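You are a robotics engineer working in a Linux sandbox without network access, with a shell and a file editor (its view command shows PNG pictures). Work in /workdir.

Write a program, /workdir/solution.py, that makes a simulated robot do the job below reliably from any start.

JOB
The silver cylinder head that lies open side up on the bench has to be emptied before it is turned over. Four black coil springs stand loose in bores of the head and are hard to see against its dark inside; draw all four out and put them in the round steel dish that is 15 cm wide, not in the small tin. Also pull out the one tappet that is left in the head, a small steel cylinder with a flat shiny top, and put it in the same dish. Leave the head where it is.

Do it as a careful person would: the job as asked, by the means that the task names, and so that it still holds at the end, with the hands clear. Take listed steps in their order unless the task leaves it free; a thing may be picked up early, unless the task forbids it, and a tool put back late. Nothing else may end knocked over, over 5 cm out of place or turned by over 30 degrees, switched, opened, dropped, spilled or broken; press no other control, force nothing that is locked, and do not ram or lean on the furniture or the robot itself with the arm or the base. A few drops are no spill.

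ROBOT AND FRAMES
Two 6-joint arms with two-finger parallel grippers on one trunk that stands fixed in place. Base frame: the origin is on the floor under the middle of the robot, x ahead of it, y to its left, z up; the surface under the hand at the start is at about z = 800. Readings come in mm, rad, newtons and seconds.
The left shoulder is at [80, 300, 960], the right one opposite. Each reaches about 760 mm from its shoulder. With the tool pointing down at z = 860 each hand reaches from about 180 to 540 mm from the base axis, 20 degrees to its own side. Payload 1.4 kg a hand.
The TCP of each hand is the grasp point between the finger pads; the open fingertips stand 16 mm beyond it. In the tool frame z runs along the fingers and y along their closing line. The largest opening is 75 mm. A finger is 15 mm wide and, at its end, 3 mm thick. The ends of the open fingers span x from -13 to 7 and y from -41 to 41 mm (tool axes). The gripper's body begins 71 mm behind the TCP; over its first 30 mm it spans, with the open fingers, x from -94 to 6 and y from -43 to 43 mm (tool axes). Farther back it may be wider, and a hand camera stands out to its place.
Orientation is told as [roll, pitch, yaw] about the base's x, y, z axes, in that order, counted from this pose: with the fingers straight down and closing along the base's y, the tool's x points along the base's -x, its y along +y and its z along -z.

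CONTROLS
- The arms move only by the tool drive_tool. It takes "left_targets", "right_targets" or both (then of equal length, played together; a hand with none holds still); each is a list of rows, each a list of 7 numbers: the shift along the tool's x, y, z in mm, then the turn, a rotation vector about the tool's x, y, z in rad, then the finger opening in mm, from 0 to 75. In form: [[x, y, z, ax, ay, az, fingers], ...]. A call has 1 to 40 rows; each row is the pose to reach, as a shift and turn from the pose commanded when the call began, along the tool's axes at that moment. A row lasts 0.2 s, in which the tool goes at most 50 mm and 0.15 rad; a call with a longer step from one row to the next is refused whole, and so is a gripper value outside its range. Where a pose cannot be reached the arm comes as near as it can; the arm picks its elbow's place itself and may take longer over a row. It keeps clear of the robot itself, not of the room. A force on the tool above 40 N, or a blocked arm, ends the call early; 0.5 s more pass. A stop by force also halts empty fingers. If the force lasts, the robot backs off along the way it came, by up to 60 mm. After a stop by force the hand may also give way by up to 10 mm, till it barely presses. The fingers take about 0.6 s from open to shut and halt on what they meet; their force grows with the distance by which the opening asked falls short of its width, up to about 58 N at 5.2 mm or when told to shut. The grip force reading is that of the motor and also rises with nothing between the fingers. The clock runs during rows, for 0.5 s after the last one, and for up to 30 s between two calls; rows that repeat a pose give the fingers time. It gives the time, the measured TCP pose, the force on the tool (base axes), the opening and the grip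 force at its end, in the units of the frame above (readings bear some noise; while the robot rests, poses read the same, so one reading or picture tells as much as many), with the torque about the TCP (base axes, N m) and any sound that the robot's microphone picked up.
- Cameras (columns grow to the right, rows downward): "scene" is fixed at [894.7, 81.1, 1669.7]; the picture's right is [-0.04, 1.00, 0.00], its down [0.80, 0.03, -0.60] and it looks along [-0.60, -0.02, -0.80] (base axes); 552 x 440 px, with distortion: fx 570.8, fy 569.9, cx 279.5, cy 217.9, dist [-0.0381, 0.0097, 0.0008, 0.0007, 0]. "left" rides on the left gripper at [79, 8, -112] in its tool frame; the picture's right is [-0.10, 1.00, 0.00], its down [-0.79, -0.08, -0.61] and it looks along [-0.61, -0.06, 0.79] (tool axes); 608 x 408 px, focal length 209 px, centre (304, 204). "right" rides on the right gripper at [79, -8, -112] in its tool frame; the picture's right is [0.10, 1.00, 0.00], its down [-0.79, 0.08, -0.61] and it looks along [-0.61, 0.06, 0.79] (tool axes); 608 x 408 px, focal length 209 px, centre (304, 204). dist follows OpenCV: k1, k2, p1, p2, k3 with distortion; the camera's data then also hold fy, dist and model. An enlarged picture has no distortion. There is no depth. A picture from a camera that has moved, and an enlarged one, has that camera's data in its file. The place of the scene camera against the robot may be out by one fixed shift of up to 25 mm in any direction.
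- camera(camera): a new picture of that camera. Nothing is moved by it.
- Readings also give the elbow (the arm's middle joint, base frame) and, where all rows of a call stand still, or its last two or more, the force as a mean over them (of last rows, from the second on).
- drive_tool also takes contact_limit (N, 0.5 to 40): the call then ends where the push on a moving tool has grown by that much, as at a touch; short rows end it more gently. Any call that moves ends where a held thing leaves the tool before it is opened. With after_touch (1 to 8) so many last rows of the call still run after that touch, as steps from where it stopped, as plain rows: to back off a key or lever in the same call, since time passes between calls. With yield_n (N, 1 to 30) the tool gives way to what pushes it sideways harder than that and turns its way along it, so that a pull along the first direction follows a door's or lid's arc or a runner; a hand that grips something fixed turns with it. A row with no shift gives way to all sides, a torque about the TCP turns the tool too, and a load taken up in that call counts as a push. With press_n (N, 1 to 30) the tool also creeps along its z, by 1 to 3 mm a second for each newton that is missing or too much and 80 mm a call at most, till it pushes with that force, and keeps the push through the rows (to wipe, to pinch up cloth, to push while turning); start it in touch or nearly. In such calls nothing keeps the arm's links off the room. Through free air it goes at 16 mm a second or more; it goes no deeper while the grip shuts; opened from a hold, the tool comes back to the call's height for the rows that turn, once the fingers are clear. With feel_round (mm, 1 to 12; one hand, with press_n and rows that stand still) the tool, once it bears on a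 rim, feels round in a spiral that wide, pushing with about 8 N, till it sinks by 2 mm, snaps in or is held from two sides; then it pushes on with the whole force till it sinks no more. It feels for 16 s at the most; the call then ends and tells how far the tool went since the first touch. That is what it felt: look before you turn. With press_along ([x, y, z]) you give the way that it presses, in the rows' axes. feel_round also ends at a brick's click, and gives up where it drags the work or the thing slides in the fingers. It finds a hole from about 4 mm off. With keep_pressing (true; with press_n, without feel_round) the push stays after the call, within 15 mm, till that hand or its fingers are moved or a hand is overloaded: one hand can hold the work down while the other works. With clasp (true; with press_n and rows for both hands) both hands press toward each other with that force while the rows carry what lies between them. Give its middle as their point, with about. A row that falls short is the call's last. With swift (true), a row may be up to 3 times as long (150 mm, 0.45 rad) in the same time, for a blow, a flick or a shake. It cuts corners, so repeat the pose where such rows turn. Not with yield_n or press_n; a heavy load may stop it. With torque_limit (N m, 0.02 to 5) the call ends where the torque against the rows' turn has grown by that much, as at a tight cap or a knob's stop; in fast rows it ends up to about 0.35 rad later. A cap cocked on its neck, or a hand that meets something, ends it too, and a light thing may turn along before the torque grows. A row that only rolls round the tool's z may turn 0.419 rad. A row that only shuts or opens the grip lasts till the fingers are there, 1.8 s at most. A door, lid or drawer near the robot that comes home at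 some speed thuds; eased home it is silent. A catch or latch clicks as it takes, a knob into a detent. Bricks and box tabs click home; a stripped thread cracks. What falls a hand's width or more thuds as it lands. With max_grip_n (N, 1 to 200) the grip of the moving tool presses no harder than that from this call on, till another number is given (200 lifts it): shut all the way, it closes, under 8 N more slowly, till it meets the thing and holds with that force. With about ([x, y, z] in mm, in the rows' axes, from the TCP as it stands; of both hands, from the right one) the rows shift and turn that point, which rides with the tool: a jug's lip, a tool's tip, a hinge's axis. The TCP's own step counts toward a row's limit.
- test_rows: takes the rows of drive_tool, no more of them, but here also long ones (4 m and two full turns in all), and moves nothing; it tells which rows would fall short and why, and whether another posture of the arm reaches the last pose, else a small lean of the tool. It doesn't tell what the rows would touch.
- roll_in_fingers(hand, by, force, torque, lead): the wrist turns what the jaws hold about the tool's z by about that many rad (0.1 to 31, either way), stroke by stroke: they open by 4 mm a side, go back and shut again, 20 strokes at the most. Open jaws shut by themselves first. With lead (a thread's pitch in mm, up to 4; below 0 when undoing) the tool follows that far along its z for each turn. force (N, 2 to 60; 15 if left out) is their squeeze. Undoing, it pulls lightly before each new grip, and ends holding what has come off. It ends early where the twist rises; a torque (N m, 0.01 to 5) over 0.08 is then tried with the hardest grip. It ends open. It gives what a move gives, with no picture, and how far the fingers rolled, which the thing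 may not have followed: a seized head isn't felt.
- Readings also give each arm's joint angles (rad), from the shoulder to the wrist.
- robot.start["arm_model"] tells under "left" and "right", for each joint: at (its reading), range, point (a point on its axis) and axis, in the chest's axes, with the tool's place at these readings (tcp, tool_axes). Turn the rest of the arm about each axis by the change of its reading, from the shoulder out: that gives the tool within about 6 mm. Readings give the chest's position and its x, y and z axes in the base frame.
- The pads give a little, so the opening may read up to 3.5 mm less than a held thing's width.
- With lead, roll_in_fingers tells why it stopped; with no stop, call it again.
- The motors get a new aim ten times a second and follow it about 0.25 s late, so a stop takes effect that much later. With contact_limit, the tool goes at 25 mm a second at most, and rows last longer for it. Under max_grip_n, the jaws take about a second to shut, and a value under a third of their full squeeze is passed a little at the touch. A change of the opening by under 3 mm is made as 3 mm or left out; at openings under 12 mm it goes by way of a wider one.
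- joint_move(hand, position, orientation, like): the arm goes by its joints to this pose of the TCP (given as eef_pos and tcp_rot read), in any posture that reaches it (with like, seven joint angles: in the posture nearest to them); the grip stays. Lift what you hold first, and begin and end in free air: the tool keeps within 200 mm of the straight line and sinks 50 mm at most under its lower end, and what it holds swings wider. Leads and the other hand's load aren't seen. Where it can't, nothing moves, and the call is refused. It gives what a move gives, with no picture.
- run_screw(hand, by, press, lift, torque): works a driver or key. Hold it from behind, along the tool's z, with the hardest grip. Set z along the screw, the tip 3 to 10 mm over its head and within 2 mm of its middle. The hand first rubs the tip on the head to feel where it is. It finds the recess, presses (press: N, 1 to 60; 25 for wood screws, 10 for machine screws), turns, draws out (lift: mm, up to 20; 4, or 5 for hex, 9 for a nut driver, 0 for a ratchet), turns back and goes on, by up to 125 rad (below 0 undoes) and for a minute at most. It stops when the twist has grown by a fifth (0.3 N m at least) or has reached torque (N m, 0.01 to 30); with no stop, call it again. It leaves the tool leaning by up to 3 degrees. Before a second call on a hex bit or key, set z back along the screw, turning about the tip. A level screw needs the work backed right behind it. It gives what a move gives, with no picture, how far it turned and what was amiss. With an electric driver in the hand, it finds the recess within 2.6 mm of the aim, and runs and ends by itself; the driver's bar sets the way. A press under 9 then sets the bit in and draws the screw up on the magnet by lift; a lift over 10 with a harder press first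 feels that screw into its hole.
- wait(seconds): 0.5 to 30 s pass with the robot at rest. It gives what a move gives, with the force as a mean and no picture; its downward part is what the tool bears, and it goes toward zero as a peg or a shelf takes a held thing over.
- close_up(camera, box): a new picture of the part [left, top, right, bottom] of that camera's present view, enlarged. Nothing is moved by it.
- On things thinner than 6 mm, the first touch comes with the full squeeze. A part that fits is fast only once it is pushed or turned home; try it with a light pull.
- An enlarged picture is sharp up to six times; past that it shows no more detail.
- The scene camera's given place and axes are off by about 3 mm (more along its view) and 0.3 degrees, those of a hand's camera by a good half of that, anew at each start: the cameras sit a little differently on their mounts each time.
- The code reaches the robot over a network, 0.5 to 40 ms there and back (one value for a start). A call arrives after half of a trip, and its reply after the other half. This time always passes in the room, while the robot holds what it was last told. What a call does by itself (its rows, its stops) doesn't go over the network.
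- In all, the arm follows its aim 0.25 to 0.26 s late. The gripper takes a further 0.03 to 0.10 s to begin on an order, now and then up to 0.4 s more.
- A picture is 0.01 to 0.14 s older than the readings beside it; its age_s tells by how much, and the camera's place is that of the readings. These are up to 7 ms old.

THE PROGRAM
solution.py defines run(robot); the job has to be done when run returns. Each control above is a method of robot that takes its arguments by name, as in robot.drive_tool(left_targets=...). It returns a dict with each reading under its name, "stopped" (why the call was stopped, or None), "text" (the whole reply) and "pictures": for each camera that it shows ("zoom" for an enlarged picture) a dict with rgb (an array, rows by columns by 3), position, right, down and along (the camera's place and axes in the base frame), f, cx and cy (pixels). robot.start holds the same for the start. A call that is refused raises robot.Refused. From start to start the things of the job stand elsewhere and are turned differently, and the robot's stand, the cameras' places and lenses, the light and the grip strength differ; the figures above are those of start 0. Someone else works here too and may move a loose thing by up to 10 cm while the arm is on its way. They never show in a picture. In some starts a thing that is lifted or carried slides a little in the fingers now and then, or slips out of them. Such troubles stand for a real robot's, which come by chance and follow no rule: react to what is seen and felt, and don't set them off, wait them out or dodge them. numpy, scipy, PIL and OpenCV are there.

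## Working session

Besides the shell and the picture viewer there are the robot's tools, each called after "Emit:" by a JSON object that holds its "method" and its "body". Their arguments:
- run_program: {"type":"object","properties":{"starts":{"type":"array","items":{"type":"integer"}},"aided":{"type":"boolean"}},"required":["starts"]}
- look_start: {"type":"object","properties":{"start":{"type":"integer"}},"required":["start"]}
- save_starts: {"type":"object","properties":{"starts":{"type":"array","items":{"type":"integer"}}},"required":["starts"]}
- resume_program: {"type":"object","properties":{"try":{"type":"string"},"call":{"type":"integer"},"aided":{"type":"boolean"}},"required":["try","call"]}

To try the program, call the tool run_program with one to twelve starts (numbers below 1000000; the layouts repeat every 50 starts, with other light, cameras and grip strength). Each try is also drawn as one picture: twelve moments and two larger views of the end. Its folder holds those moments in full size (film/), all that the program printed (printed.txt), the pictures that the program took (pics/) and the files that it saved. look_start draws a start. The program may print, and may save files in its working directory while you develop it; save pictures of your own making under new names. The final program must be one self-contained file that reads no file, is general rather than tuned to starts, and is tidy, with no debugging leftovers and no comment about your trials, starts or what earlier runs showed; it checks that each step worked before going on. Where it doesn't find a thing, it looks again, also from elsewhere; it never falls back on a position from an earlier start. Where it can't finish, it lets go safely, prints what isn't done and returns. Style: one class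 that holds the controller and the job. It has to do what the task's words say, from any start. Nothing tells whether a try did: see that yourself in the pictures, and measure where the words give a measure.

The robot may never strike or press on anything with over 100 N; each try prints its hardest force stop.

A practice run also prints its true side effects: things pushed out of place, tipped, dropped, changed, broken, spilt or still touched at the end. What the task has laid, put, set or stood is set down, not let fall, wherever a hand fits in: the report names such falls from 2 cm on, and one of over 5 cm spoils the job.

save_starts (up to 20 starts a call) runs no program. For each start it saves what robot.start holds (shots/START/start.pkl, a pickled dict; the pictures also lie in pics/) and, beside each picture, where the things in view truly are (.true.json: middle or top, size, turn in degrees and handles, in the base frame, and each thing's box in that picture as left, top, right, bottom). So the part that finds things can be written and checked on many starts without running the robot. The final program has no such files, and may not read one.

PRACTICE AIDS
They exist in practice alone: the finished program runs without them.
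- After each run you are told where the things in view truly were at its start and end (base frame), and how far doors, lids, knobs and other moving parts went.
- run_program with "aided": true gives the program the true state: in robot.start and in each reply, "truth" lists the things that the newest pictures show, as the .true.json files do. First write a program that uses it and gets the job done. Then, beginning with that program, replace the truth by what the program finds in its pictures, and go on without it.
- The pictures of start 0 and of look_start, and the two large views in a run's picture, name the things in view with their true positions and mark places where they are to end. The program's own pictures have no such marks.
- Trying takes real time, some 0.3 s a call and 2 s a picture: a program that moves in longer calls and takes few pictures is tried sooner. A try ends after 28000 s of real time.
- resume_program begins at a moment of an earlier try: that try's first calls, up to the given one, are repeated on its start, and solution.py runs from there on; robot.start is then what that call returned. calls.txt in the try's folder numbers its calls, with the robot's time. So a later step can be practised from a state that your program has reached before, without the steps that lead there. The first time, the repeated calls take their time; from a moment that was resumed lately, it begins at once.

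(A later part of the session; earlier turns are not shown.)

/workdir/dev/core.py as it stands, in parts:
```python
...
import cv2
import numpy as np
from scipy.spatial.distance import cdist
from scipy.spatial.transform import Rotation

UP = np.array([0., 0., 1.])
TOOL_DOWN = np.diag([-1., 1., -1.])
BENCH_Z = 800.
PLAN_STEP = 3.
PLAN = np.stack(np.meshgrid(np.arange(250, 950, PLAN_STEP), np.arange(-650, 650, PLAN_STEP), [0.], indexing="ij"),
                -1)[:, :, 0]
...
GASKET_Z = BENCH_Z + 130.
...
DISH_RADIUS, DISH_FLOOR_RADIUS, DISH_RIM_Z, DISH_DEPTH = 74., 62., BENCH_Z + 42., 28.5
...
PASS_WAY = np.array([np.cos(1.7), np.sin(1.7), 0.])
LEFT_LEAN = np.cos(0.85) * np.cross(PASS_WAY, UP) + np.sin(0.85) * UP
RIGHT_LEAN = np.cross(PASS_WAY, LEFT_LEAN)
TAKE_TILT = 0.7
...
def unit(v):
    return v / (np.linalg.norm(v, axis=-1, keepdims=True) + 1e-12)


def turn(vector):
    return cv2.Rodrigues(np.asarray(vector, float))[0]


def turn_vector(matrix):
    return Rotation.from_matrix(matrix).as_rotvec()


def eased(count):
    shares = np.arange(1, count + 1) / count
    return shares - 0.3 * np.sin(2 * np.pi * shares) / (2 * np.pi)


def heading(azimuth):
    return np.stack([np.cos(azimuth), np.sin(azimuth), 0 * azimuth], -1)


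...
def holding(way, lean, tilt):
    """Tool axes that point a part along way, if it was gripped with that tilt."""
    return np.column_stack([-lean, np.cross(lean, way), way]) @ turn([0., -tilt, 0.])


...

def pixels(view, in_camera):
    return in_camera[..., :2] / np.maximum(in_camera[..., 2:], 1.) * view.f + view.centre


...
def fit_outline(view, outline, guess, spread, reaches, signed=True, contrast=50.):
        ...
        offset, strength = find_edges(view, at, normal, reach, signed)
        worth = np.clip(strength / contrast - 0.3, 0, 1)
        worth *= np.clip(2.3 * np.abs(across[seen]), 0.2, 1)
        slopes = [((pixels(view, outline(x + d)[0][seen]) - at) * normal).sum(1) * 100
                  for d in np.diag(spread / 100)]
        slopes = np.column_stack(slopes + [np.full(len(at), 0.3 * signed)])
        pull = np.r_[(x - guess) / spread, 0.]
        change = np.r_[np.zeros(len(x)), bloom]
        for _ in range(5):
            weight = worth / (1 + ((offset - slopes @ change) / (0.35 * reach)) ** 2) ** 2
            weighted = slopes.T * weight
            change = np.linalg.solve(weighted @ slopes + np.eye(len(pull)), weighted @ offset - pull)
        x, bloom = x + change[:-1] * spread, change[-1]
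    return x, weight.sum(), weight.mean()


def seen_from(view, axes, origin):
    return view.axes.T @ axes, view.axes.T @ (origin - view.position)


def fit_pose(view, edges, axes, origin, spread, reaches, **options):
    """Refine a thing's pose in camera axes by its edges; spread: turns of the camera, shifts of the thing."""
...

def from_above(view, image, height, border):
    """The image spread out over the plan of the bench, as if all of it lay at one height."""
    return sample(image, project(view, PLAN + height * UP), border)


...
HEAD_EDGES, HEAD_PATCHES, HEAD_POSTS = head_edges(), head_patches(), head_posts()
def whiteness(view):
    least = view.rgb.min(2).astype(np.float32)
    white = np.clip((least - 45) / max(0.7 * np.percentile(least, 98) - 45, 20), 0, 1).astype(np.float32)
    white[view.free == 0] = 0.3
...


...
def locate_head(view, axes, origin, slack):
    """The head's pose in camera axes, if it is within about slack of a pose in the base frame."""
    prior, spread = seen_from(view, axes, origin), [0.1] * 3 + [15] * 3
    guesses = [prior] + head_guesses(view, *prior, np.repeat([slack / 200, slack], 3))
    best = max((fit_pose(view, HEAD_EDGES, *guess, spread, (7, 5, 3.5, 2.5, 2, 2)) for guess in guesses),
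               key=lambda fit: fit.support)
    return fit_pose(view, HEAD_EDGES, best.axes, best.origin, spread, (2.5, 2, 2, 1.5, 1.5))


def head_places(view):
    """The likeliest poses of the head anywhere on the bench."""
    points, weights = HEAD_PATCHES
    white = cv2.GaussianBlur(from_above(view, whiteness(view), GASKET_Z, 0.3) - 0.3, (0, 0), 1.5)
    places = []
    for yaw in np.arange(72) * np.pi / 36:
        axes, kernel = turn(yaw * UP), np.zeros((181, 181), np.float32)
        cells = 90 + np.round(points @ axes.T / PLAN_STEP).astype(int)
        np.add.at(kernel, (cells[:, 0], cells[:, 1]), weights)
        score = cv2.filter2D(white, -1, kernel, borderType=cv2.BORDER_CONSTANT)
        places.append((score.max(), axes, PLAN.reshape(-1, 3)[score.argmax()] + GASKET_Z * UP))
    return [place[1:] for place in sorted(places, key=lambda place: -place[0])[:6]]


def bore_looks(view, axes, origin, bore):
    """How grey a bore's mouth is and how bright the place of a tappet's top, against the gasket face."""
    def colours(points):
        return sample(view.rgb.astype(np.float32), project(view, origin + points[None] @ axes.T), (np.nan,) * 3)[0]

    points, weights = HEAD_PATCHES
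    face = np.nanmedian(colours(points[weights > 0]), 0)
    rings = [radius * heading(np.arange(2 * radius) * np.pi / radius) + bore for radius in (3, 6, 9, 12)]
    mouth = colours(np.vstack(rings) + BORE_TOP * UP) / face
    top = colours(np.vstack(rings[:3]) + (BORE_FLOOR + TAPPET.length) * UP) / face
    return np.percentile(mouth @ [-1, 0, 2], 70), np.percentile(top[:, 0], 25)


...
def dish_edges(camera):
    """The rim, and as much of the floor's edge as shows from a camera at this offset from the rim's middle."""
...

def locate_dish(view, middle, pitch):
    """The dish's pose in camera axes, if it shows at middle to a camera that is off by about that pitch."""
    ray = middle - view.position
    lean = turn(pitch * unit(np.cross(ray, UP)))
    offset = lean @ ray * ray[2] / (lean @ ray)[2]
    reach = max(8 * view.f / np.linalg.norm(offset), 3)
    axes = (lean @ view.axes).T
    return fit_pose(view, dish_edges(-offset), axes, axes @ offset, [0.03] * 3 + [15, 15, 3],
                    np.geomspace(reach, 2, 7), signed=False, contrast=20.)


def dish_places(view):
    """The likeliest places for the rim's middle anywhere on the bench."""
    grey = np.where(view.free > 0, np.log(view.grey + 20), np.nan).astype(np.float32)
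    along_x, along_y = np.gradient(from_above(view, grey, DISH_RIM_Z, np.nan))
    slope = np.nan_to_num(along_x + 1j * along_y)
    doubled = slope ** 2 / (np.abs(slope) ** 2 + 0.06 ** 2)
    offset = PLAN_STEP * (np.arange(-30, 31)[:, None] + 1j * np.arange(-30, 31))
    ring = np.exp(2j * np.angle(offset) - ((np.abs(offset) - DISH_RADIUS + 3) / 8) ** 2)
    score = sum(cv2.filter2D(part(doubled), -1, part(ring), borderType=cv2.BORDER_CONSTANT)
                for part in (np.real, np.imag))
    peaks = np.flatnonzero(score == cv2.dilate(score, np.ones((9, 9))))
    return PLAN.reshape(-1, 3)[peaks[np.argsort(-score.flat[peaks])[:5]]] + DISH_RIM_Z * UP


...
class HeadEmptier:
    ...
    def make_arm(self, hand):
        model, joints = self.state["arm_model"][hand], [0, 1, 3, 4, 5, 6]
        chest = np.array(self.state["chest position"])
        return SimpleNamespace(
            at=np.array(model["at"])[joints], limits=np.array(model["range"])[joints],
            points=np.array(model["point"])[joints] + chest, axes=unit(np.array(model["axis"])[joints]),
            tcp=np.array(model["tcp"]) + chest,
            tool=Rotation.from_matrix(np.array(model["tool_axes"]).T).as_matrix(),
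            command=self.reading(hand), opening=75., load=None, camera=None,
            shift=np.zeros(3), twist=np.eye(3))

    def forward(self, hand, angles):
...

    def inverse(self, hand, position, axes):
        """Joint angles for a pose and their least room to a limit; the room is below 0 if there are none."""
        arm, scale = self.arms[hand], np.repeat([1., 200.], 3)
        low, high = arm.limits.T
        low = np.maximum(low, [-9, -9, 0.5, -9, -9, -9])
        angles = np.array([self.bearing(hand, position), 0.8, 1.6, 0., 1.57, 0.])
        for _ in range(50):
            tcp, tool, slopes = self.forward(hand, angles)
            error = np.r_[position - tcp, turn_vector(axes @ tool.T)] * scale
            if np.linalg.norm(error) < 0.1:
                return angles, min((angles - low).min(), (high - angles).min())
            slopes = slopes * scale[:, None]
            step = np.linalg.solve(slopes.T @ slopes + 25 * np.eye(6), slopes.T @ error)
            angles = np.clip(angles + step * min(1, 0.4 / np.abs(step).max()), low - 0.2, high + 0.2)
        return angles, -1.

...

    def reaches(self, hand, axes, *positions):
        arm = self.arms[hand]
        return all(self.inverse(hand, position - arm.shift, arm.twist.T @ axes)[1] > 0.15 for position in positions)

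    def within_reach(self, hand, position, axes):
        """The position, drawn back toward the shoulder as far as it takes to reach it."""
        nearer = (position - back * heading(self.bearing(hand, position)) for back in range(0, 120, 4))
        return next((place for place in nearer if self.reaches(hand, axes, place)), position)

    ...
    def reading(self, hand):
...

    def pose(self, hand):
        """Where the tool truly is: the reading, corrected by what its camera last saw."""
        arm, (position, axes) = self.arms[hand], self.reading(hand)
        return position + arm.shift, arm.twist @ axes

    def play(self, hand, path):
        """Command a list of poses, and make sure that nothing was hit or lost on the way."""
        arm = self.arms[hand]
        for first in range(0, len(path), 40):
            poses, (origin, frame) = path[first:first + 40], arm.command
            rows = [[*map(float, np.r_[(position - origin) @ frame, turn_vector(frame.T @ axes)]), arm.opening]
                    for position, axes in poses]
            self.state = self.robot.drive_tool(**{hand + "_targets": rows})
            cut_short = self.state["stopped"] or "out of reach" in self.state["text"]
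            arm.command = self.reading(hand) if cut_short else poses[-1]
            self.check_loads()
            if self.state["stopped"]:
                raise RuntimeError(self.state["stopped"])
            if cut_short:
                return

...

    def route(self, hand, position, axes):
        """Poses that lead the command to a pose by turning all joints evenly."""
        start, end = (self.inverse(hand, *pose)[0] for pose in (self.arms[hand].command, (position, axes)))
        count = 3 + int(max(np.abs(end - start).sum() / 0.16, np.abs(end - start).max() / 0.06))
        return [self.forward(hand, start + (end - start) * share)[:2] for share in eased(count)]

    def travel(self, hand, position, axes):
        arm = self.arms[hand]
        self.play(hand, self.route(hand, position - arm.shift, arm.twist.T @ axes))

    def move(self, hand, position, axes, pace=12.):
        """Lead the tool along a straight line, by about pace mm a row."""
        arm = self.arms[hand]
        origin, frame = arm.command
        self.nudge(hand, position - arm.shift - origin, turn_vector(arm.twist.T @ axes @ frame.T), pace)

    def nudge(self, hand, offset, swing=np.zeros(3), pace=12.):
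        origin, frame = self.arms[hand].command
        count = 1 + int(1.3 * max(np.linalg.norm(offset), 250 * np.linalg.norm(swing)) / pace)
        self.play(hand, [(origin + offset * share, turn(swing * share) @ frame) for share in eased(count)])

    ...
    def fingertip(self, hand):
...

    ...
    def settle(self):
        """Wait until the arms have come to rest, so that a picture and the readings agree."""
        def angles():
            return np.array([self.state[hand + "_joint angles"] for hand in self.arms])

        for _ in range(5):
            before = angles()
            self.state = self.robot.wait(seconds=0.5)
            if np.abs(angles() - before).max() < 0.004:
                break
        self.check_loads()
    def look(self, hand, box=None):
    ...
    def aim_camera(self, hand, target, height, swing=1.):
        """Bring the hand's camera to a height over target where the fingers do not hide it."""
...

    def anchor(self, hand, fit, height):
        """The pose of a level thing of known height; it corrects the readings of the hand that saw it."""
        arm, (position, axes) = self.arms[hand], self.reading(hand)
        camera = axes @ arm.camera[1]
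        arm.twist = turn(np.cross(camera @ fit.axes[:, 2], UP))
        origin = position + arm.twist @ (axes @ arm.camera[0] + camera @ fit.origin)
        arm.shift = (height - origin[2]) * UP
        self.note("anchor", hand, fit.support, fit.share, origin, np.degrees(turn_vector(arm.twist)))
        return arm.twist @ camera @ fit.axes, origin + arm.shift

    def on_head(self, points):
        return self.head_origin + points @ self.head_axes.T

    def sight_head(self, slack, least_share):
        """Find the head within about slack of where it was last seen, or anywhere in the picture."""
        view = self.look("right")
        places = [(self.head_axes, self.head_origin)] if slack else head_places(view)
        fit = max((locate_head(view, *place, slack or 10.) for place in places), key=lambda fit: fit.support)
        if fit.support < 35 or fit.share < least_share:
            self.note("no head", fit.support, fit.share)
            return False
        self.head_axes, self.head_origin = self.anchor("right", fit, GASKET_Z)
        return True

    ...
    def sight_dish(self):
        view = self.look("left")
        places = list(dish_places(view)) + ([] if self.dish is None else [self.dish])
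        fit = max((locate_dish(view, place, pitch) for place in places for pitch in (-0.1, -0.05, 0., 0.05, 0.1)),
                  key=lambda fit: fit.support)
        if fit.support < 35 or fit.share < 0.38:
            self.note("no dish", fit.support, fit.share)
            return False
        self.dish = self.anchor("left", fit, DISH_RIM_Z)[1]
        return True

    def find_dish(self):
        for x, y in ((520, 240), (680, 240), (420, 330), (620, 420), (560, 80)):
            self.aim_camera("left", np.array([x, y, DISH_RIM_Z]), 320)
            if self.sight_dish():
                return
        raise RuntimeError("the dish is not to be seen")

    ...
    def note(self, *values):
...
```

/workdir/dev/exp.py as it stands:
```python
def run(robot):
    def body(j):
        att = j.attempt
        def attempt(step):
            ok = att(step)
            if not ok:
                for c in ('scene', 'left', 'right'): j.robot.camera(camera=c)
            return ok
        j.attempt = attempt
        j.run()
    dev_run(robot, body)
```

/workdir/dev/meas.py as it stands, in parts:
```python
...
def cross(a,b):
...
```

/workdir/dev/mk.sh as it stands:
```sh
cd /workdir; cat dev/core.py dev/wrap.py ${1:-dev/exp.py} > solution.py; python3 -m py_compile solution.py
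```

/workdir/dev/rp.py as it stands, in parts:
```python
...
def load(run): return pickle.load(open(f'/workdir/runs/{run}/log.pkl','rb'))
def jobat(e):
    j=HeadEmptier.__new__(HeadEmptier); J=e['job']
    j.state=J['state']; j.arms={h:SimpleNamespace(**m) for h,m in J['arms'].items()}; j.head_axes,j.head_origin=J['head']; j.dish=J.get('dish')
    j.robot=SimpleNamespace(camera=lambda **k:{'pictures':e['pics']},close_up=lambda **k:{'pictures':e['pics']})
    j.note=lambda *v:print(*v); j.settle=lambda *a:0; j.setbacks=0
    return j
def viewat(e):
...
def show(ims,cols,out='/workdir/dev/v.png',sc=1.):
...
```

```bash
cd /workdir; cp dev/core.py dev/core_v5.py; python3 - <<'E'
s=open('dev/core.py').read()
def rep(a,b):
    global s
    assert s.count(a)==1,(s.count(a),a)
    s=s.replace(a,b)
def between(a,b): return s[s.index(a):s.index(b)]
rep("import numpy as np\n","import numpy as np\nfrom scipy.optimize import least_squares\n")
rep('''BENCH_Z = 800.
''','''JOINTS = [0, 1, 3, 4, 5, 6]
# How far each joint may be from its reading, as a standard deviation.
JOINT_DOUBT = np.radians([0.7, 0.7, 1., 5., 3., 3.])
BENCH_Z = 800.
''')
rep('''def pixels(view, in_camera):''','''def pitched(view, pitch):
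    """The view as it would be if the camera looked higher by pitch than it is thought to."""
    axes = turn(pitch * unit(np.cross(view.axes[:, 2], UP))) @ view.axes
    return SimpleNamespace(**{**vars(view), "axes": axes})


def pixels(view, in_camera):''')
rep(between("def locate_dish(","def dish_places("),'''def locate_dish(view, middle):
    """The dish's pose in camera axes, if its rim's middle is near a point in the base frame."""
    offset = view.position - middle
    reach = max(8 * view.f / np.linalg.norm(offset), 3)
    return fit_pose(view, dish_edges(offset), *seen_from(view, np.eye(3), middle), [0.03] * 3 + [15, 15, 3],
                    np.geomspace(reach, 2, 7), signed=False, contrast=20.)


''')
rep('''        model, joints = self.state["arm_model"][hand], [0, 1, 3, 4, 5, 6]
        chest = np.array(self.state["chest position"])
''','''        model, chest = self.state["arm_model"][hand], np.array(self.state["chest position"])
''')
s=s.replace("[joints]","[JOINTS]")
rep('''            shift=np.zeros(3), twist=np.eye(3))''','''            sightings=[], offsets=np.zeros(6), shift=np.zeros(3), twist=np.eye(3))''')
rep('''    def inverse(self, hand, position, axes):''','''    def inverse(self, hand, position, axes, offsets=0.):''')
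rep('''            tcp, tool, slopes = self.forward(hand, angles)
''','''            tcp, tool, slopes = self.forward(hand, angles + offsets)
''')
rep(between("    def reaches(self","    def within_reach("),'''    def posture(self, hand, position, axes):
        """The joint readings at which the tool truly has a pose, and their least room to a limit."""
        arm = self.arms[hand]
        return self.inverse(hand, position - arm.shift, arm.twist.T @ axes, arm.offsets)

    def reaches(self, hand, axes, *positions):
        return all(self.posture(hand, position, axes)[1] > 0.15 for position in positions)

''')
rep(between("    def pose(self, hand):","    def play("),'''    def angles(self, hand):
        return np.array(self.state[hand + "_joint angles"])[JOINTS]

    def pose(self, hand):
        """Where the tool truly is: the reading, corrected by what its camera has seen."""
        arm, (position, axes) = self.arms[hand], self.reading(hand)
        told, true = (self.forward(hand, self.angles(hand) + offsets) for offsets in (0., arm.offsets))
        return position + true[0] - told[0] + arm.shift, arm.twist @ true[1] @ told[1].T @ axes

''')
rep(between("    def route(self","    def nudge("),'''    def travel(self, hand, position, axes):
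        """Lead the tool to a pose by turning all joints evenly."""
        start, end = self.inverse(hand, *self.arms[hand].command)[0], self.posture(hand, position, axes)[0]
        count = 3 + int(max(np.abs(end - start).sum() / 0.16, np.abs(end - start).max() / 0.06))
        self.play(hand, [self.forward(hand, start + (end - start) * share)[:2] for share in eased(count)])

    def move(self, hand, position, axes, pace=12.):
        """Lead the tool along a straight line, by about pace mm a row."""
        origin, frame = self.arms[hand].command
        position, axes, _ = self.forward(hand, self.posture(hand, position, axes)[0])
        self.nudge(hand, position - origin, turn_vector(axes @ frame.T), pace)

''')
rep('''        def angles():
            return np.array([self.state[hand + "_joint angles"] for hand in self.arms])

        for _ in range(5):
            before = angles()
            self.state = self.robot.wait(seconds=0.5)
            if np.abs(angles() - before).max() < 0.004:
''','''        for _ in range(5):
            before = {hand: self.angles(hand) for hand in self.arms}
            self.state = self.robot.wait(seconds=0.5)
            if all(np.abs(self.angles(hand) - before[hand]).max() < 0.004 for hand in before):
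''')
rep(between("    def anchor(self","    def on_head("),'''    def fit_offsets(self, hand):
        """Joint offsets under which all that the hand has sighted is level and at its known height.

        The position is taken to read right in the posture in which the arm began."""
        arm = self.arms[hand]

        def shift(offsets):
            return arm.tcp - self.forward(hand, arm.at + offsets)[0]

        def misfit(scaled):
            errors, lift = list(scaled), shift(scaled * JOINT_DOUBT)[2]
            for angles, up, origin, height in arm.sightings:
                position, axes, _ = self.forward(hand, angles + scaled * JOINT_DOUBT)
                errors += [*axes[:2] @ up / 0.01, (position[2] + lift + axes[2] @ origin - height) / 3]
            return errors

        arm.offsets = JOINT_DOUBT * least_squares(misfit, arm.offsets / JOINT_DOUBT, loss="soft_l1", f_scale=2).x
        arm.shift, arm.twist = shift(arm.offsets), np.eye(3)

    def anchor(self, hand, fit, height):
        """The pose of a level thing of known height; it corrects the readings of the hand that saw it."""
        arm, (place, camera) = self.arms[hand], self.arms[hand].camera
        up, origin = camera @ fit.axes[:, 2], place + camera @ fit.origin
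        arm.sightings.append((self.angles(hand), up, origin, height))
        self.fit_offsets(hand)
        position, axes = self.pose(hand)
        arm.twist = turn(np.cross(axes @ up, UP))
        origin = position + arm.twist @ axes @ origin
        lift = (height - origin[2]) * UP
        arm.shift = arm.shift + lift
        self.note("anchor", hand, fit.support, fit.share, origin, np.degrees(turn_vector(arm.twist)), np.degrees(arm.offsets))
        return arm.twist @ axes @ camera @ fit.axes, origin + lift

    def likely_views(self, hand):
        """A new picture under each pitch that the camera may have."""
        view, count = self.look(hand), 1 if self.arms[hand].sightings else 4
        return [pitched(view, 0.055 * step) for step in range(-count, count + 1)]

''')
rep(between('''        view = self.look("right")
        places =''','''        if fit.support < 35 or fit.share < least_share'''),'''        if slack:
            fit = locate_head(self.look("right"), self.head_axes, self.head_origin, slack)
        else:
            fit = best_fit(locate_head(view, *place, 10.)
                           for view in self.likely_views("right") for place in head_places(view))
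''')
rep(between('''        view = self.look("left")
        places =''','''        if fit.support < 35 or fit.share < 0.38'''),'''        known = [] if self.dish is None else [self.dish]
        fit = best_fit(locate_dish(view, place)
                       for view in self.likely_views("left") for place in [*dish_places(view), *known])
''')
rep('''def from_above(''','''def best_fit(fits):
    return max(fits, key=lambda fit: fit.support)


def from_above(''')
rep('''    best = max((fit_pose(view, HEAD_EDGES, *guess, spread, (7, 5, 3.5, 2.5, 2, 2)) for guess in guesses),
               key=lambda fit: fit.support)
''','''    best = best_fit(fit_pose(view, HEAD_EDGES, *guess, spread, (7, 5, 3.5, 2.5, 2, 2)) for guess in guesses)
''')
rep("key=lambda place: -place[0])[:6]]","key=lambda place: -place[0])[:4]]")
open('dev/core.py','w').write(s)
E
cd dev; cat > rq.py <<'E'
# replay sightings of old logs with the new estimator; predict the hand-to-hand offset
from rp import *
import re,time,glob
for run in sys.argv[1:]:
    L=load(run); N=open(f'/workdir/runs/{run}/notes.txt').read().split('\n')
    anch={int(l.split()[0]):l.split()[3] for l in N if re.match(r'\d+ t=\S+ (anchor|no head)',l)}
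    offers=[(int(N[i-1].split()[0]),N[i-1]) for i,l in enumerate(N) if ' take ' in l and ' offer ' in N[i-1]][:2]
    j=None; out=[]; t0=time.time(); tf=0
    for e in L:
        if 'job' not in e: continue
        if e['n']>(offers[-1][0] if offers else 40): break
        k=jobat(e)
        if j is None:
            j=k; j.note=lambda *v:out.append(v); j.head_axes=j.head_origin=j.dish=None
            for a in j.arms.values(): a.sightings=[]; a.offsets=np.zeros(6); a.shift=np.zeros(3); a.twist=np.eye(3)
        j.state,j.robot=k.state,k.robot
        if k is not j:
            for h in j.arms: j.arms[h].camera,j.arms[h].load=k.arms[h].camera,k.arms[h].load
        if e['n'] in anch:
            t1=time.time()
            if e['kw']['camera']=='left': ok=j.sight_dish()
            else: ok=j.sight_head(None,0.28) if j.head_origin is None else j.sight_head(10.,0.22)
            tf=max(tf,time.time()-t1)
            if not ok: print('   fail',e['n'],out[-1])
        for n,l in offers:
            if n==e['n']:
                held=j.arms['right'].load; p,a=j.pose('right'); part=held.part
                taking=holding(-PASS_WAY,LEFT_LEAN,TAKE_TILT); ax=j.pose('left')[1]@taking.T
                goal=j.fingertip('left')+ax@(part.take*PASS_WAY-LEFT_LEAN)
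                old,miss=[np.array(x.strip('[]').split(),float) for x in re.findall(r'\[.*?\]',l)]
                seen=goal+np.column_stack([PASS_WAY,LEFT_LEAN,RIGHT_LEAN])@miss
                print(run,'old',old,'new',seen-(p+a@held.end),'L',np.degrees(j.arms['left'].offsets),'R',np.degrees(j.arms['right'].offsets))
    T=[t for e in L[:20] for t in e['reply'].get('truth') or []]
    H=[t['centre'] for t in T if 'cylinder head' in t['name']][0]; D=[t['centre'] for t in T if t['name']=='spring dish' and 'centre' in t][0]
    A=np.array([v[4]-H for v in out if v[0]=='anchor' and v[1]=='right']); B=np.array([v[4]-D for v in out if v[0]=='anchor' and v[1]=='left'])
    print('     head',A[0],A[-1],'dish',B[0],B[-1],'slowest',round(tf,1),np.degrees(j.arms['right'].offsets))
E
python3 rq.py 022_start119 017_start58 018_start104 022_start117 021_start123 020_start113 017_start102 017_start101 021_start116
```

```text
     head [-1.3 -6.5 50.9] [-4.9 -1.6 51.7] dish [-7.4  2.  21.9] [-7.4  2.  21.9] slowest 27.1 [-0.  -0.3 -0.2 10.9 -2.1 -1.4]
017_start58 old [ 29.6  -3.  -14. ] new [ 7.3 -3.7 -6. ] L [-0.   0.  -0.1 -3.9  0.3 -0.2] R [-0.   0.1 -0.1 -1.8  1.3  2.3]
017_start58 old [ 31.4  -3.5 -18.4] new [ 1.5 -5.4 -6. ] L [-0.  -0.1 -0.1 -4.3  0.1 -0.6] R [-0.   0.2 -0.1 -1.8  2.2  3.8]
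     head [-2.9  8.3 50.9] [-3.1 -3.6 50.3] dish [-8.1  3.1 19.5] [-2.3  0.8 22.9] slowest 26.9 [-0.   0.2 -0.1 -1.8  2.2  3.8]
018_start104 old [20.9 -1.8 -6.5] new [-4.9 -7.4 -1.5] L [ 0.   0.  -0.  -1.5 -0.6  0.3] R [-0.   0.2  0.2  1.9  2.5 -1.2]
     head [-0.8 -5.4 50.7] [-6.7  1.9 50.8] dish [-9.3  3.4 19.9] [-9.3  3.4 19.9] slowest 21.8 [-0.   0.2  0.2  1.9  2.5 -1.2]
   fail 87 ('no head', np.float64(81.82507332142664), np.float64(0.19207763690475738))
022_start117 old [-18.6  -7.9   0.1] new [ 9.8 -9.3 -9.9] L [ 0.  -0.   0.1  3.8 -0.5  0.2] R [ 0.  -0.  -0.1 -0.6 -0.9 -2.6]
022_start117 old [  7.3 -22.3  35.2] new [ 31.4 -23.9  23.7] L [ 0.  -0.1  0.1  3.5 -0.8  0.3] R [-0.   0.2 -0.1 -0.7 -0.7 -2.3]
     head [-6.  -6.7 50.3] [-7.4  3.2 50.4] dish [-7.6  4.1 22.2] [-3.5  2.1 22.1] slowest 23.3 [-0.   0.2 -0.1 -0.7 -0.7 -2.3]
021_start123 old [-16.1  -1.5  -0.3] new [ 3.9 -7.1 -3.7] L [-0.   0.   0.1  2.2  1.8 -1. ] R [-0.   0.2 -0.1 -1.5  0.2  0.7]
021_start123 old [-16.   -1.3  -2.3] new [ 1.7 -7.6 -5. ] L [ 0.   0.   0.   2.1  0.7 -4. ] R [-0.   0.2 -0.1 -1.6  0.3  0.8]
     head [-5.1 -2.5 51.6] [-6.   0.6 50.7] dish [-7.5 10.2 20.9] [-3.6  1.4 21. ] slowest 26.7 [-0.   0.2 -0.1 -1.6  0.3  0.8]
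   fail 90 ('no head', np.float64(65.80433294938074), np.float64(0.15630482885838654))
020_start113 old [-11.1  -0.3  13.9] new [ 7.3 -3.1 -0.5] L [ 0.   0.1  0.2  4.8 -0.3  0.1] R [-0.   0.2  0.   1.5  0.5  2.5]Traceback (most recent call last):
  File "/workdir/dev/rq.py", line 30, in <module>
    old,miss=[np.array(x.strip('[]').split(),float) for x in re.findall(r'\[.*?\]',l)]
    ^^^^^^^^
ValueError: not enough values to unpack (expected 2, got 0)
```

```bash
cd /workdir; python3 - <<'E'
s=open('dev/core.py').read()
def rep(a,b):
    global s
    assert s.count(a)==1,(s.count(a),a)
    s=s.replace(a,b)
def between(a,b): return s[s.index(a):s.index(b)]
rep(between("def head_places(","def bore_looks("),'''def head_places(views):
    """The likeliest pairs of a view and a pose of the head anywhere on the bench."""
    points, weights = HEAD_PATCHES
    places = []
    for view in views:
        white = cv2.GaussianBlur(from_above(view, whiteness(view), GASKET_Z, 0.3) - 0.3, (0, 0), 1.5)
        for yaw in np.arange(72) * np.pi / 36:
            axes, kernel = turn(yaw * UP), np.zeros((181, 181), np.float32)
            cells = 90 + np.round(points @ axes.T / PLAN_STEP).astype(int)
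            np.add.at(kernel, (cells[:, 0], cells[:, 1]), weights)
            score = cv2.filter2D(white, -1, kernel, borderType=cv2.BORDER_CONSTANT)
            places.append((score.max(), view, axes, PLAN.reshape(-1, 3)[score.argmax()] + GASKET_Z * UP))
    return [place[1:] for place in sorted(places, key=lambda place: -place[0])[:14]]


''')
rep('''            fit = best_fit(locate_head(view, *place, 10.)
                           for view in self.likely_views("right") for place in head_places(view))
''','''            fit = best_fit(locate_head(*place, 10.) for place in head_places(self.likely_views("right")))
''')
open('dev/core.py','w').write(s)
E
cd dev; cat > syn.py <<'E'
from rp import *
import time,glob,re
which=sys.argv[1]; rnd=np.random.default_rng(int(sys.argv[2])); hand='right' if which=='head' else 'left'
for run in sys.argv[3:]:
    L=load(run)
    e=[e for e in L if e['call']=='camera' and e['kw']['camera']==hand and 'job' in e][0]
    T=[t for x in L[:20] for t in x['reply'].get('truth') or []]; del L
    H=[t['centre'] for t in T if ('cylinder head' if which=='head' else 'spring dish') in t['name'] and 'centre' in t][0]
    res=[]; base=None
    for k in range(4 if which=='head' else 8):
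        j=jobat(e); out=[]; j.note=lambda *v:out.append(v); j.dish=None; a=j.arms[hand]; a.sightings=[]; a.twist=np.eye(3)
        d=np.zeros(6) if base is None else base+np.radians([0,0,0,rnd.choice([-1,1])*rnd.uniform(6,13),*rnd.uniform(-7,7,2)])
        a.offsets=d; a.shift=a.tcp-j.forward(hand,a.at+d)[0]; t=time.time()
        ok=j.sight_head(None,.28) if which=='head' else j.sight_dish()
        if base is None: base=a.offsets; ref=out[-1][4] if ok else np.array(H)
        res.append(f'{out[-1][3]:.2f}'+('' if np.linalg.norm(out[-1][4]-ref)<12 else f'WRONG{out[-1][4]-ref}') if ok else f'FAIL{out[-1][2]:.2f}{np.degrees(d-base)[3:]}')
    print(run,ref-H,' '.join(res),round(time.time()-t,1),flush=True)
E
R="022_start119 017_start58 018_start104 022_start117 021_start123 016_start51 016_start55 021_start156 021_start116 016_start100 020_start114 022_start118"
(OMP_NUM_THREADS=1 OPENBLAS_NUM_THREADS=1 python3 syn.py head 0 $R > /tmp/h.txt 2>&1 &) ; OMP_NUM_THREADS=1 OPENBLAS_NUM_THREADS=1 python3 syn.py dish 0 $R; sleep 200; cat /tmp/h.txt
```

```text
022_start119 [-7.4  2.  21.9] 0.63 0.57 0.60 0.59 0.54 0.58 0.66 0.62 0.5
017_start58 [-8.1  3.1 19.5] 0.60 0.64 0.61 0.64 0.61 0.60 0.62 0.59 0.5
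018_start104 [-9.3  3.4 19.9] 0.54 0.50 0.54 0.53 0.52 0.52 0.54 0.53 0.5
022_start117 [-7.6  4.1 22.2] 0.68 0.68 0.68 0.67 0.68 0.67 0.65 0.55WRONG[ -6.5 -10.8  -1.7] 0.5
021_start123 [0. 0. 0.] FAIL0.36[0. 0. 0.] FAIL0.36[-11.8  -0.3  -3.7] FAIL0.30[11.6  5.9 -3.3] FAIL0.28[-9.1  6.  -6.4] FAIL0.37[11.1  1.6 -6.6] 0.38WRONG[-9.1 23.3 20.1] FAIL0.23[12.5 -6.1  4.8] FAIL0.29[ 8.4 -1.   6.5] 0.7
016_start51 [-10.5   3.   20.3] 0.52 0.52 0.52 0.54 0.52 0.43 0.45 0.41 0.6
016_start55 [-10.1   6.1  19.7] 0.60 0.54 0.58 0.56 0.63 0.63 0.61 0.58 0.7
021_start156 [-11.7   9.4  20.7] 0.53 0.40WRONG[  2.5 -14.8  -2.1] 0.51 FAIL0.37[11.2  5.  -3.5] 0.48 0.46 0.53 FAIL0.34[6.6 6.7 1. ] 0.7
021_start116 [ 3.   0.4 24. ] 0.64 0.57 0.66 0.67 0.67 0.64 0.67 0.69 0.7
016_start100 [-12.4   6.   19.7] 0.63 0.64 0.64 0.60 0.59 0.59 0.57 0.63 0.7
020_start114 [-6.9  1.2 21. ] 0.48 FAIL0.35[-10.6   5.8  -6.1] 0.47 0.48 FAIL0.33[12.1 -5.8  2.9] 0.45 0.46 0.47 0.5
022_start118 [-11.2  -0.4  20.5] 0.43 FAIL0.31[11.2  4.9 -5.1] 0.40 FAIL0.33[9.  6.7 6.6] FAIL0.32[-11.3   5.8  -0.3] 0.40 0.40 0.43 0.7
022_start119 [-1.3 -6.5 50.9] 0.53 0.53 0.53 0.53 15.3
017_start58 [-2.9  8.3 50.9] 0.61 0.61 0.61 0.61 10.2
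018_start104 [-0.8 -5.4 50.7] 0.60 0.60 0.60 0.60 10.4
022_start117 [-6.  -6.7 50.3] 0.63 0.63 0.63 0.63 10.3
021_start123 [-5.1 -2.5 51.6] 0.49 0.49 0.49 0.48 10.5
```

```bash
cd /workdir; cat /tmp/h.txt | tail -7; for s in 021_start123 022_start118 021_start156 022_start120 020_start114 021_start116; do echo $s $(grep -E "anchor left|no dish" runs/$s/notes.txt | head -7 | sed -E 's/.*(anchor left|no dish) ([0-9.]+) ([0-9.]+).*/\2:\3/'); done; cd dev; cat > t2.py <<'E'
from rp import *
L=load('021_start123'); ims=[]
for e in [e for e in L if e['call']=='camera' and e['kw']['camera']=='left' and 'job' in e][:4]:
    ims.append(e['pics']['left']['rgb']); print(e['job']['state']['left_eef_pos'],e['job']['state']['left_tcp_rot'])
show(ims,2)
E
python3 t2.py
```

```text
022_start119 [-1.3 -6.5 50.9] 0.53 0.53 0.53 0.53 15.3
017_start58 [-2.9  8.3 50.9] 0.61 0.61 0.61 0.61 10.2
018_start104 [-0.8 -5.4 50.7] 0.60 0.60 0.60 0.60 10.4
022_start117 [-6.  -6.7 50.3] 0.63 0.63 0.63 0.63 10.3
021_start123 [-5.1 -2.5 51.6] 0.49 0.49 0.49 0.48 10.5
016_start51 [-2.5  4.4 50.3] 0.33 0.33 0.33 0.33 10.6
021_start123 50.12:0.36 65.67:0.45 80.52:0.56 77.50:0.66 77.10:0.53 81.36:0.55 71.27:0.61
022_start118 60.48:0.43 84.61:0.55 77.61:0.71 77.77:0.52 82.51:0.53 76.47:0.65 76.66:0.52
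021_start156 66.08:0.52 90.44:0.60 74.08:0.69 93.49:0.60 81.88:0.54 80.13:0.68 87.46:0.57
022_start120 68.19:0.48 96.70:0.58 82.02:0.71 95.29:0.60
020_start114 71.90:0.49 113.81:0.63 79.34:0.70 103.68:0.58
021_start116 79.78:0.64 131.46:0.73 75.71:0.68 131.13:0.73 124.75:0.69 72.61:0.65 117.43:0.65
[399.7, 246.0, 1090.9] [0.009, -0.41, -0.138]
[481.8, 249.3, 1109.2] [-0.001, -0.55, -0.096]
[595.9, 202.0, 1023.3] [-0.058, -0.698, -0.124]
[734.7, 169.8, 931.1] [-0.103, -1.03, -0.077]
```

View /workdir/dev/v.png

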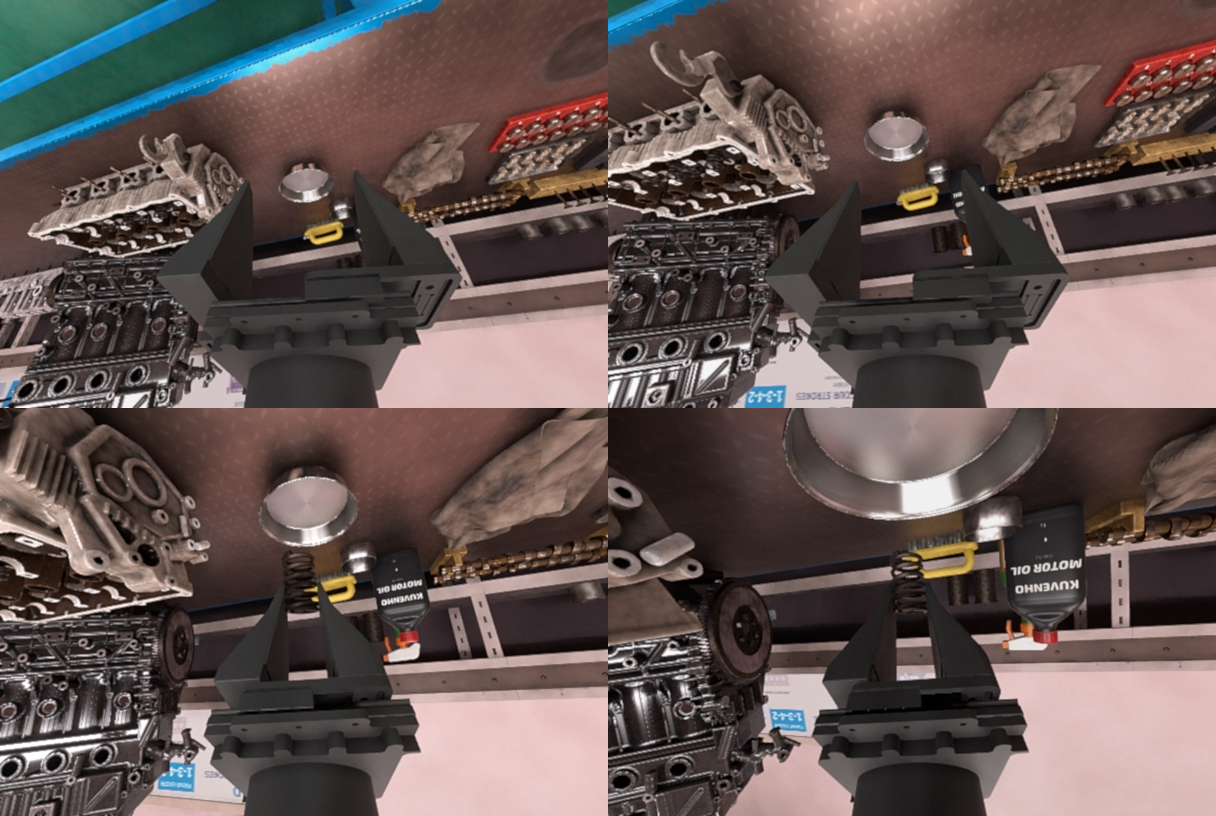

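```bash
cd /workdir; python3 - <<'E'
s=open('dev/core.py').read()
def rep(a,b):
    global s
    assert s.count(a)==1,(s.count(a),a)
    s=s.replace(a,b)
def between(a,b): return s[s.index(a):s.index(b)]
rep(between("def locate_dish(","def dish_places("),'''def locate_dish(view, middle):
    """The dish's pose in camera axes, if its rim's middle is near a point in the base frame."""
    axes, origin = seen_from(view, np.eye(3), middle)
    for slack in (8, 5):
        reaches = np.geomspace(max(slack * view.f / np.linalg.norm(origin), 3), 2, 6)
        fit = fit_pose(view, dish_edges(-origin @ axes), axes, origin, [0.04] * 3 + [15, 15, 3], reaches,
                       signed=False, contrast=20.)
        axes, origin = fit.axes, fit.origin
    return fit


''')
rep('''        for x, y in ((520, 240), (680, 240), (420, 330), (620, 420), (560, 80)):
            self.aim_camera("left", np.array([x, y, DISH_RIM_Z]), 320)
''','''        for x, y, height in ((520, 240, 320), (660, 240, 280), (740, 200, 230), (420, 330, 320), (620, 420, 280),
                             (560, 80, 320)):
            self.aim_camera("left", np.array([x, y, DISH_RIM_Z]), height)
''')
open('dev/core.py','w').write(s)
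E
cd dev; R="022_start119 017_start58 018_start104 022_start117 021_start123 016_start51 016_start55 021_start156 021_start116 016_start100 020_start114 022_start118"
export OMP_NUM_THREADS=1 OPENBLAS_NUM_THREADS=1; python3 syn.py dish 0 $R; cat > fp.py <<'E'
from rp import *
for run in sys.argv[1:]:
    L=load(run); E=[e for e in L if e['call']=='camera' and e['kw']['camera']=='left' and 'job' in e][:4]; del L; r=[]
    for e in E:
        j,v=viewat(e); V=[pitched(v,.055*k) for k in range(-4,5)]
        f=best_fit(locate_dish(w,p) for w in V for p in dish_places(w))
        pts=np.vstack([85*heading(np.arange(24)*np.pi/12)+z*UP for z in (5,-45)])@f.axes.T+f.origin
        cv2.fillConvexPoly(v.free,cv2.convexHull(pixels(v,pts).astype(np.int32)),0)
        g=best_fit(locate_dish(w,p) for w in V for p in dish_places(w))
        r.append(f'{f.support:.0f}:{f.share:.2f}/{g.support:.0f}:{g.share:.2f}')
    print(run,*r)
E
python3 fp.py $R; tail -6 /tmp/h.txt
```

```text
022_start119 [-7.4  2.7 21.9] 0.63 0.64 0.64 0.64 0.64 0.63 0.64 0.62 1.1
017_start58 [-6.9  3.2 20.6] 0.64 0.69 0.69 0.63 0.65 0.64 0.63 0.67 0.6
018_start104 [-9.7  4.1 18.6] 0.53 0.53 0.54 0.55 0.53 0.55 0.54 0.55 0.6
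022_start117 [-7.6  3.6 22.5] 0.69 0.67 0.71 0.66 0.70 0.70 0.70 0.68 0.7
021_start123 [0. 0. 0.] FAIL0.37[0. 0. 0.] FAIL0.37[-11.8  -0.3  -3.7] FAIL0.38[11.6  5.9 -3.3] FAIL0.36[-9.1  6.  -6.4] 0.38WRONG[-8.9 20.8 18.6] 0.38WRONG[-8.5 22.6 20.1] FAIL0.24[12.5 -6.1  4.8] FAIL0.36[ 8.4 -1.   6.5] 0.8
016_start51 [-9.7  1.7 20.3] 0.53 0.53 0.53 0.53 0.53 0.52 0.52 0.53 1.1
016_start55 [-9.5  5.4 20.4] 0.61 0.65 0.63 0.62 0.65 0.61 0.62 0.66 1.0
021_start156 [-11.2   8.5  20.4] 0.53 0.53 0.53 0.53 0.51 0.52 0.54 0.51 1.0
021_start116 [ 2.4 -0.4 24. ] 0.68 0.67 0.68 0.68 0.69 0.68 0.69 0.68 0.7
016_start100 [-11.8   5.5  19.9] 0.68 0.67 0.67 0.67 0.68 0.67 0.66 0.67 0.7
020_start114 [-7.6  0.6 19.8] 0.48 0.49 0.49 0.48 0.47 0.48 0.48 0.47 0.7
022_start118 [-10.9  -2.3  20.4] 0.43 0.44 0.42 0.43 0.42 0.44 0.41 0.44 0.6
018_start104 [-0.8 -5.4 50.7] 0.60 0.60 0.60 0.60 10.4
022_start117 [-6.  -6.7 50.3] 0.63 0.63 0.63 0.63 10.3
021_start123 [-5.1 -2.5 51.6] 0.49 0.49 0.49 0.48 10.5
016_start51 [-2.5  4.4 50.3] 0.33 0.33 0.33 0.33 10.6
016_start55 [-3.6 -1.2 50.1] 0.42 0.43 0.43 0.43 11.3
021_start156 [-3.5 -1.4 51.1] 0.49 0.49 0.49 0.49 11.8Traceback (most recent call last):
  File "/workdir/dev/fp.py", line 5, in <module>
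    j,v=viewat(e); V=[pitched(v,.055*k) for k in range(-4,5)]
        ~~~~~~^^^
  File "/workdir/dev/rp.py", line 14, in viewat
    j=jobat(e); return j,j.look(e['kw']['camera'],e['kw'].get('box'))
                         ~~~~~~^^^^^^^^^^^^^^^^^^^^^^^^^^^^^^^^^^^^^^
  File "/workdir/dev/core.py", line 685, in look
    position, axes = self.pose(hand)
                     ~~~~~~~~~^^^^^^
  File "/workdir/dev/core.py", line 597, in pose
    told, true = (self.forward(hand, self.angles(hand) + offsets) for offsets in (0., arm.offsets))
                                                                                      ^^^^^^^^^^^
AttributeError: 'types.SimpleNamespace' object has no attribute 'offsets'
```

```bash
cd /workdir/dev; sed -i "s/j.arms={h:SimpleNamespace(\*\*m) for h,m in J\['arms'\].items()}/j.arms={h:SimpleNamespace(**{'offsets':np.zeros(6),'sightings':[],**m}) for h,m in J['arms'].items()}/" rp.py; R="022_start119 017_start58 018_start104 022_start117 021_start123 016_start51 016_start55 021_start156 021_start116 016_start100 020_start114 022_start118"
export OMP_NUM_THREADS=1 OPENBLAS_NUM_THREADS=1; python3 fp.py $R; sleep 120; tail -5 /tmp/h.txt
```

```text
022_start119 114:0.63/29:0.22
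017_start58 108:0.64/35:0.25 124:0.69/31:0.22 77:0.69/25:0.23 117:0.65/31:0.25
018_start104 81:0.53/33:0.23 105:0.64/32:0.22 76:0.72/25:0.23 105:0.64/34:0.25
022_start117 119:0.69/30:0.22 119:0.67/27:0.20 73:0.65/23:0.17 126:0.70/27:0.21
021_start123 52:0.37/32:0.23 67:0.47/32:0.23 80:0.55/34:0.23 78:0.67/30:0.25
016_start51 79:0.53/29:0.20 109:0.64/32:0.24 80:0.68/24:0.20 101:0.60/30:0.23
016_start55 96:0.61/39:0.27 125:0.70/32:0.23 80:0.73/29:0.25 128:0.71/33:0.23
021_start156 66:0.53/32:0.23 89:0.61/29:0.21 75:0.68/25:0.21 92:0.62/30:0.23
021_start116 85:0.68/28:0.21 132:0.73/31:0.24 75:0.68/30:0.22 128:0.71/25:0.19
016_start100 112:0.68/31:0.23 119:0.66/30:0.23 83:0.71/27:0.21 125:0.69/29:0.21
020_start114 72:0.48/35:0.25 108:0.66/35:0.24 78:0.68/26:0.18 98:0.61/33:0.22
022_start118 61:0.43/36:0.26 85:0.58/28:0.21 77:0.71/25:0.21 78:0.53/29:0.22
021_start156 [-3.5 -1.4 51.1] 0.49 0.49 0.49 0.49 11.8
021_start116 [-11.1   1.8  51.3] 0.56 0.56 0.56 0.56 10.3
016_start100 [-2.6 -6.1 50.5] 0.62 0.62 0.62 0.62 10.8
020_start114 [-4.6 -0.1 50.8] 0.52 0.52 0.52 0.52 11.6
022_start118 [-4.5 -0.7 50.4] 0.57 0.57 0.57 0.57 10.5
```

```bash
cd /workdir; bash dev/mk.sh
```

```text
(no output)
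```

Emit:
{"method": "run_program", "body": {"starts": [119,158,122,124], "aided": true}}

```text
start 119: the program ran to its end; ended at 523 s after 328 calls; force stops 0; side effects: none; picture: runs/023_start119/film.png
truly, at the start (base frame, mm): valve spring middle [533.0, -196.0, 916.0], turned -90.0 degrees; spring dish top [469.0, 282.0, 814.0], turned -110.0 degrees; valve spring middle [533.0, -142.0, 916.0], turned -90.0 degrees; valve spring middle [533.0, -108.0, 916.0], turned -90.0 degrees; valve spring middle [533.0, -56.0, 916.0], turned -90.0 degrees; number one tappet middle [532.0, -21.0, 907.0], turned -90.0 degrees; spring dish middle [469.0, 282.0, 821.0], turned -110.0 degrees; twin-cam cylinder head middle [538.0, -170.0, 880.0], turned -90.0 degrees
truly, at the end (base frame, mm): valve spring middle [465.0, 320.0, 835.0], turned -159.0 degrees; spring dish top [469.0, 282.0, 814.0], turned -110.0 degrees; valve spring middle [461.0, 243.0, 835.0], turned -180.0 degrees; valve spring middle [502.0, 303.0, 835.0], turned -137.0 degrees; valve spring middle [499.0, 258.0, 835.0], turned -168.0 degrees; number one tappet middle [447.0, 284.0, 826.0], turned -124.0 degrees; spring dish middle [469.0, 282.0, 821.0], turned -110.0 degrees; twin-cam cylinder head middle [538.0, -170.0, 880.0], turned -90.0 degrees
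truly, parts that move: flywheel turns from 0 (shut) to 360 (open) degrees: -0 at the start, -0 to -0 on the way, -0 at the end
Done: all five parts are in the dish.

start 158: the program ran to its end; ended at 525 s after 338 calls; force stops 0; side effects: none; picture: runs/023_start158/film.png
truly, at the start (base frame, mm): valve spring middle [533.0, -246.0, 916.0], turned -90.0 degrees; spring dish top [473.0, 205.0, 814.0], turned -169.0 degrees; valve spring middle [533.0, -192.0, 916.0], turned -90.0 degrees; valve spring middle [533.0, -158.0, 916.0], turned -90.0 degrees; valve spring middle [533.0, -106.0, 916.0], turned -90.0 degrees; number one tappet middle [532.0, -71.0, 907.0], turned -90.0 degrees; spring dish middle [473.0, 205.0, 821.0], turned -169.0 degrees; twin-cam cylinder head middle [538.0, -220.0, 880.0], turned -90.0 degrees
truly, at the end (base frame, mm): valve spring middle [479.0, 243.0, 835.0], turned -167.0 degrees; spring dish top [473.0, 205.0, 814.0], turned -169.0 degrees; valve spring middle [466.0, 166.0, 835.0], turned 167.0 degrees; valve spring middle [512.0, 219.0, 835.0], turned 168.0 degrees; valve spring middle [497.0, 178.0, 835.0], turned -171.0 degrees; number one tappet middle [452.0, 212.0, 826.0], turned -135.0 degrees; twin-cam cylinder head middle [538.0, -220.0, 880.0], turned -90.0 degrees; spring dish middle [473.0, 205.0, 821.0], turned -169.0 degrees
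truly, parts that move: flywheel turns from 0 (shut) to 360 (open) degrees: -0 at the start, -0 to -0 on the way, -0 at the end
Done: all five parts are in the dish.

start 122: the program ran to its end; ended at 529 s after 327 calls; force stops 0; side effects: none; picture: runs/023_start122/film.png
truly, at the start (base frame, mm): valve spring middle [483.0, -196.0, 916.0], turned -90.0 degrees; spring dish top [538.0, 267.0, 814.0], turned 132.0 degrees; valve spring middle [483.0, -142.0, 916.0], turned -90.0 degrees; valve spring middle [483.0, -108.0, 916.0], turned -90.0 degrees; valve spring middle [483.0, -56.0, 916.0], turned -90.0 degrees; number one tappet middle [482.0, -21.0, 907.0], turned -90.0 degrees; spring dish middle [538.0, 267.0, 821.0], turned 132.0 degrees; twin-cam cylinder head middle [488.0, -170.0, 880.0], turned -90.0 degrees; cotton rag middle [751.0, 557.0, 817.0], its own corners [[822.0, 660.0, 801.0], [843.0, 517.0, 801.0], [763.0, 592.0, 847.0], [615.0, 662.0, 801.0]], 23% lying open
truly, at the end (base frame, mm): valve spring middle [536.0, 304.0, 835.0], turned -152.0 degrees; spring dish top [538.0, 267.0, 814.0], turned 132.0 degrees; valve spring middle [534.0, 229.0, 835.0], turned -168.0 degrees; valve spring middle [571.0, 287.0, 835.0], turned -137.0 degrees; valve spring middle [574.0, 244.0, 835.0], turned 178.0 degrees; number one tappet middle [510.0, 269.0, 826.0], turned -123.0 degrees; twin-cam cylinder head middle [488.0, -170.0, 880.0], turned -90.0 degrees; spring dish middle [538.0, 267.0, 821.0], turned 132.0 degrees; stripped engine middle [858.0, -428.0, 1102.0], turned -115.0 degrees
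truly, parts that move: flywheel turns from 0 (shut) to 360 (open) degrees: -0 at the start, -0 to -0 on the way, -0 at the end
Done: all five parts are in the dish.

start 124: the program ran to its end; ended at 527 s after 327 calls; force stops 0; side effects: none; picture: runs/023_start124/film.png
truly, at the start (base frame, mm): valve spring middle [533.0, -146.0, 916.0], turned -90.0 degrees; spring dish top [580.0, 288.0, 814.0], turned 12.0 degrees; valve spring middle [533.0, -92.0, 916.0], turned -90.0 degrees; valve spring middle [533.0, -58.0, 916.0], turned -90.0 degrees; valve spring middle [533.0, -6.0, 916.0], turned -90.0 degrees; number one tappet middle [532.0, 29.0, 907.0], turned -90.0 degrees; spring dish middle [580.0, 288.0, 821.0], turned 12.0 degrees; twin-cam cylinder head middle [538.0, -120.0, 880.0], turned -90.0 degrees
truly, at the end (base frame, mm): valve spring middle [580.0, 327.0, 835.0], turned -157.0 degrees; spring dish top [580.0, 288.0, 814.0], turned 12.0 degrees; valve spring middle [579.0, 250.0, 835.0], turned -161.0 degrees; valve spring middle [613.0, 311.0, 835.0], turned -133.0 degrees; valve spring middle [617.0, 267.0, 835.0], turned -163.0 degrees; number one tappet middle [552.0, 290.0, 826.0], turned -123.0 degrees; spring dish middle [580.0, 288.0, 821.0], turned 12.0 degrees; twin-cam cylinder head middle [538.0, -120.0, 880.0], turned -90.0 degrees
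truly, parts that move: flywheel turns from 0 (shut) to 360 (open) degrees: -0 at the start, -0 to -0 on the way, -0 at the end
Done: all five parts are in the dish.
```

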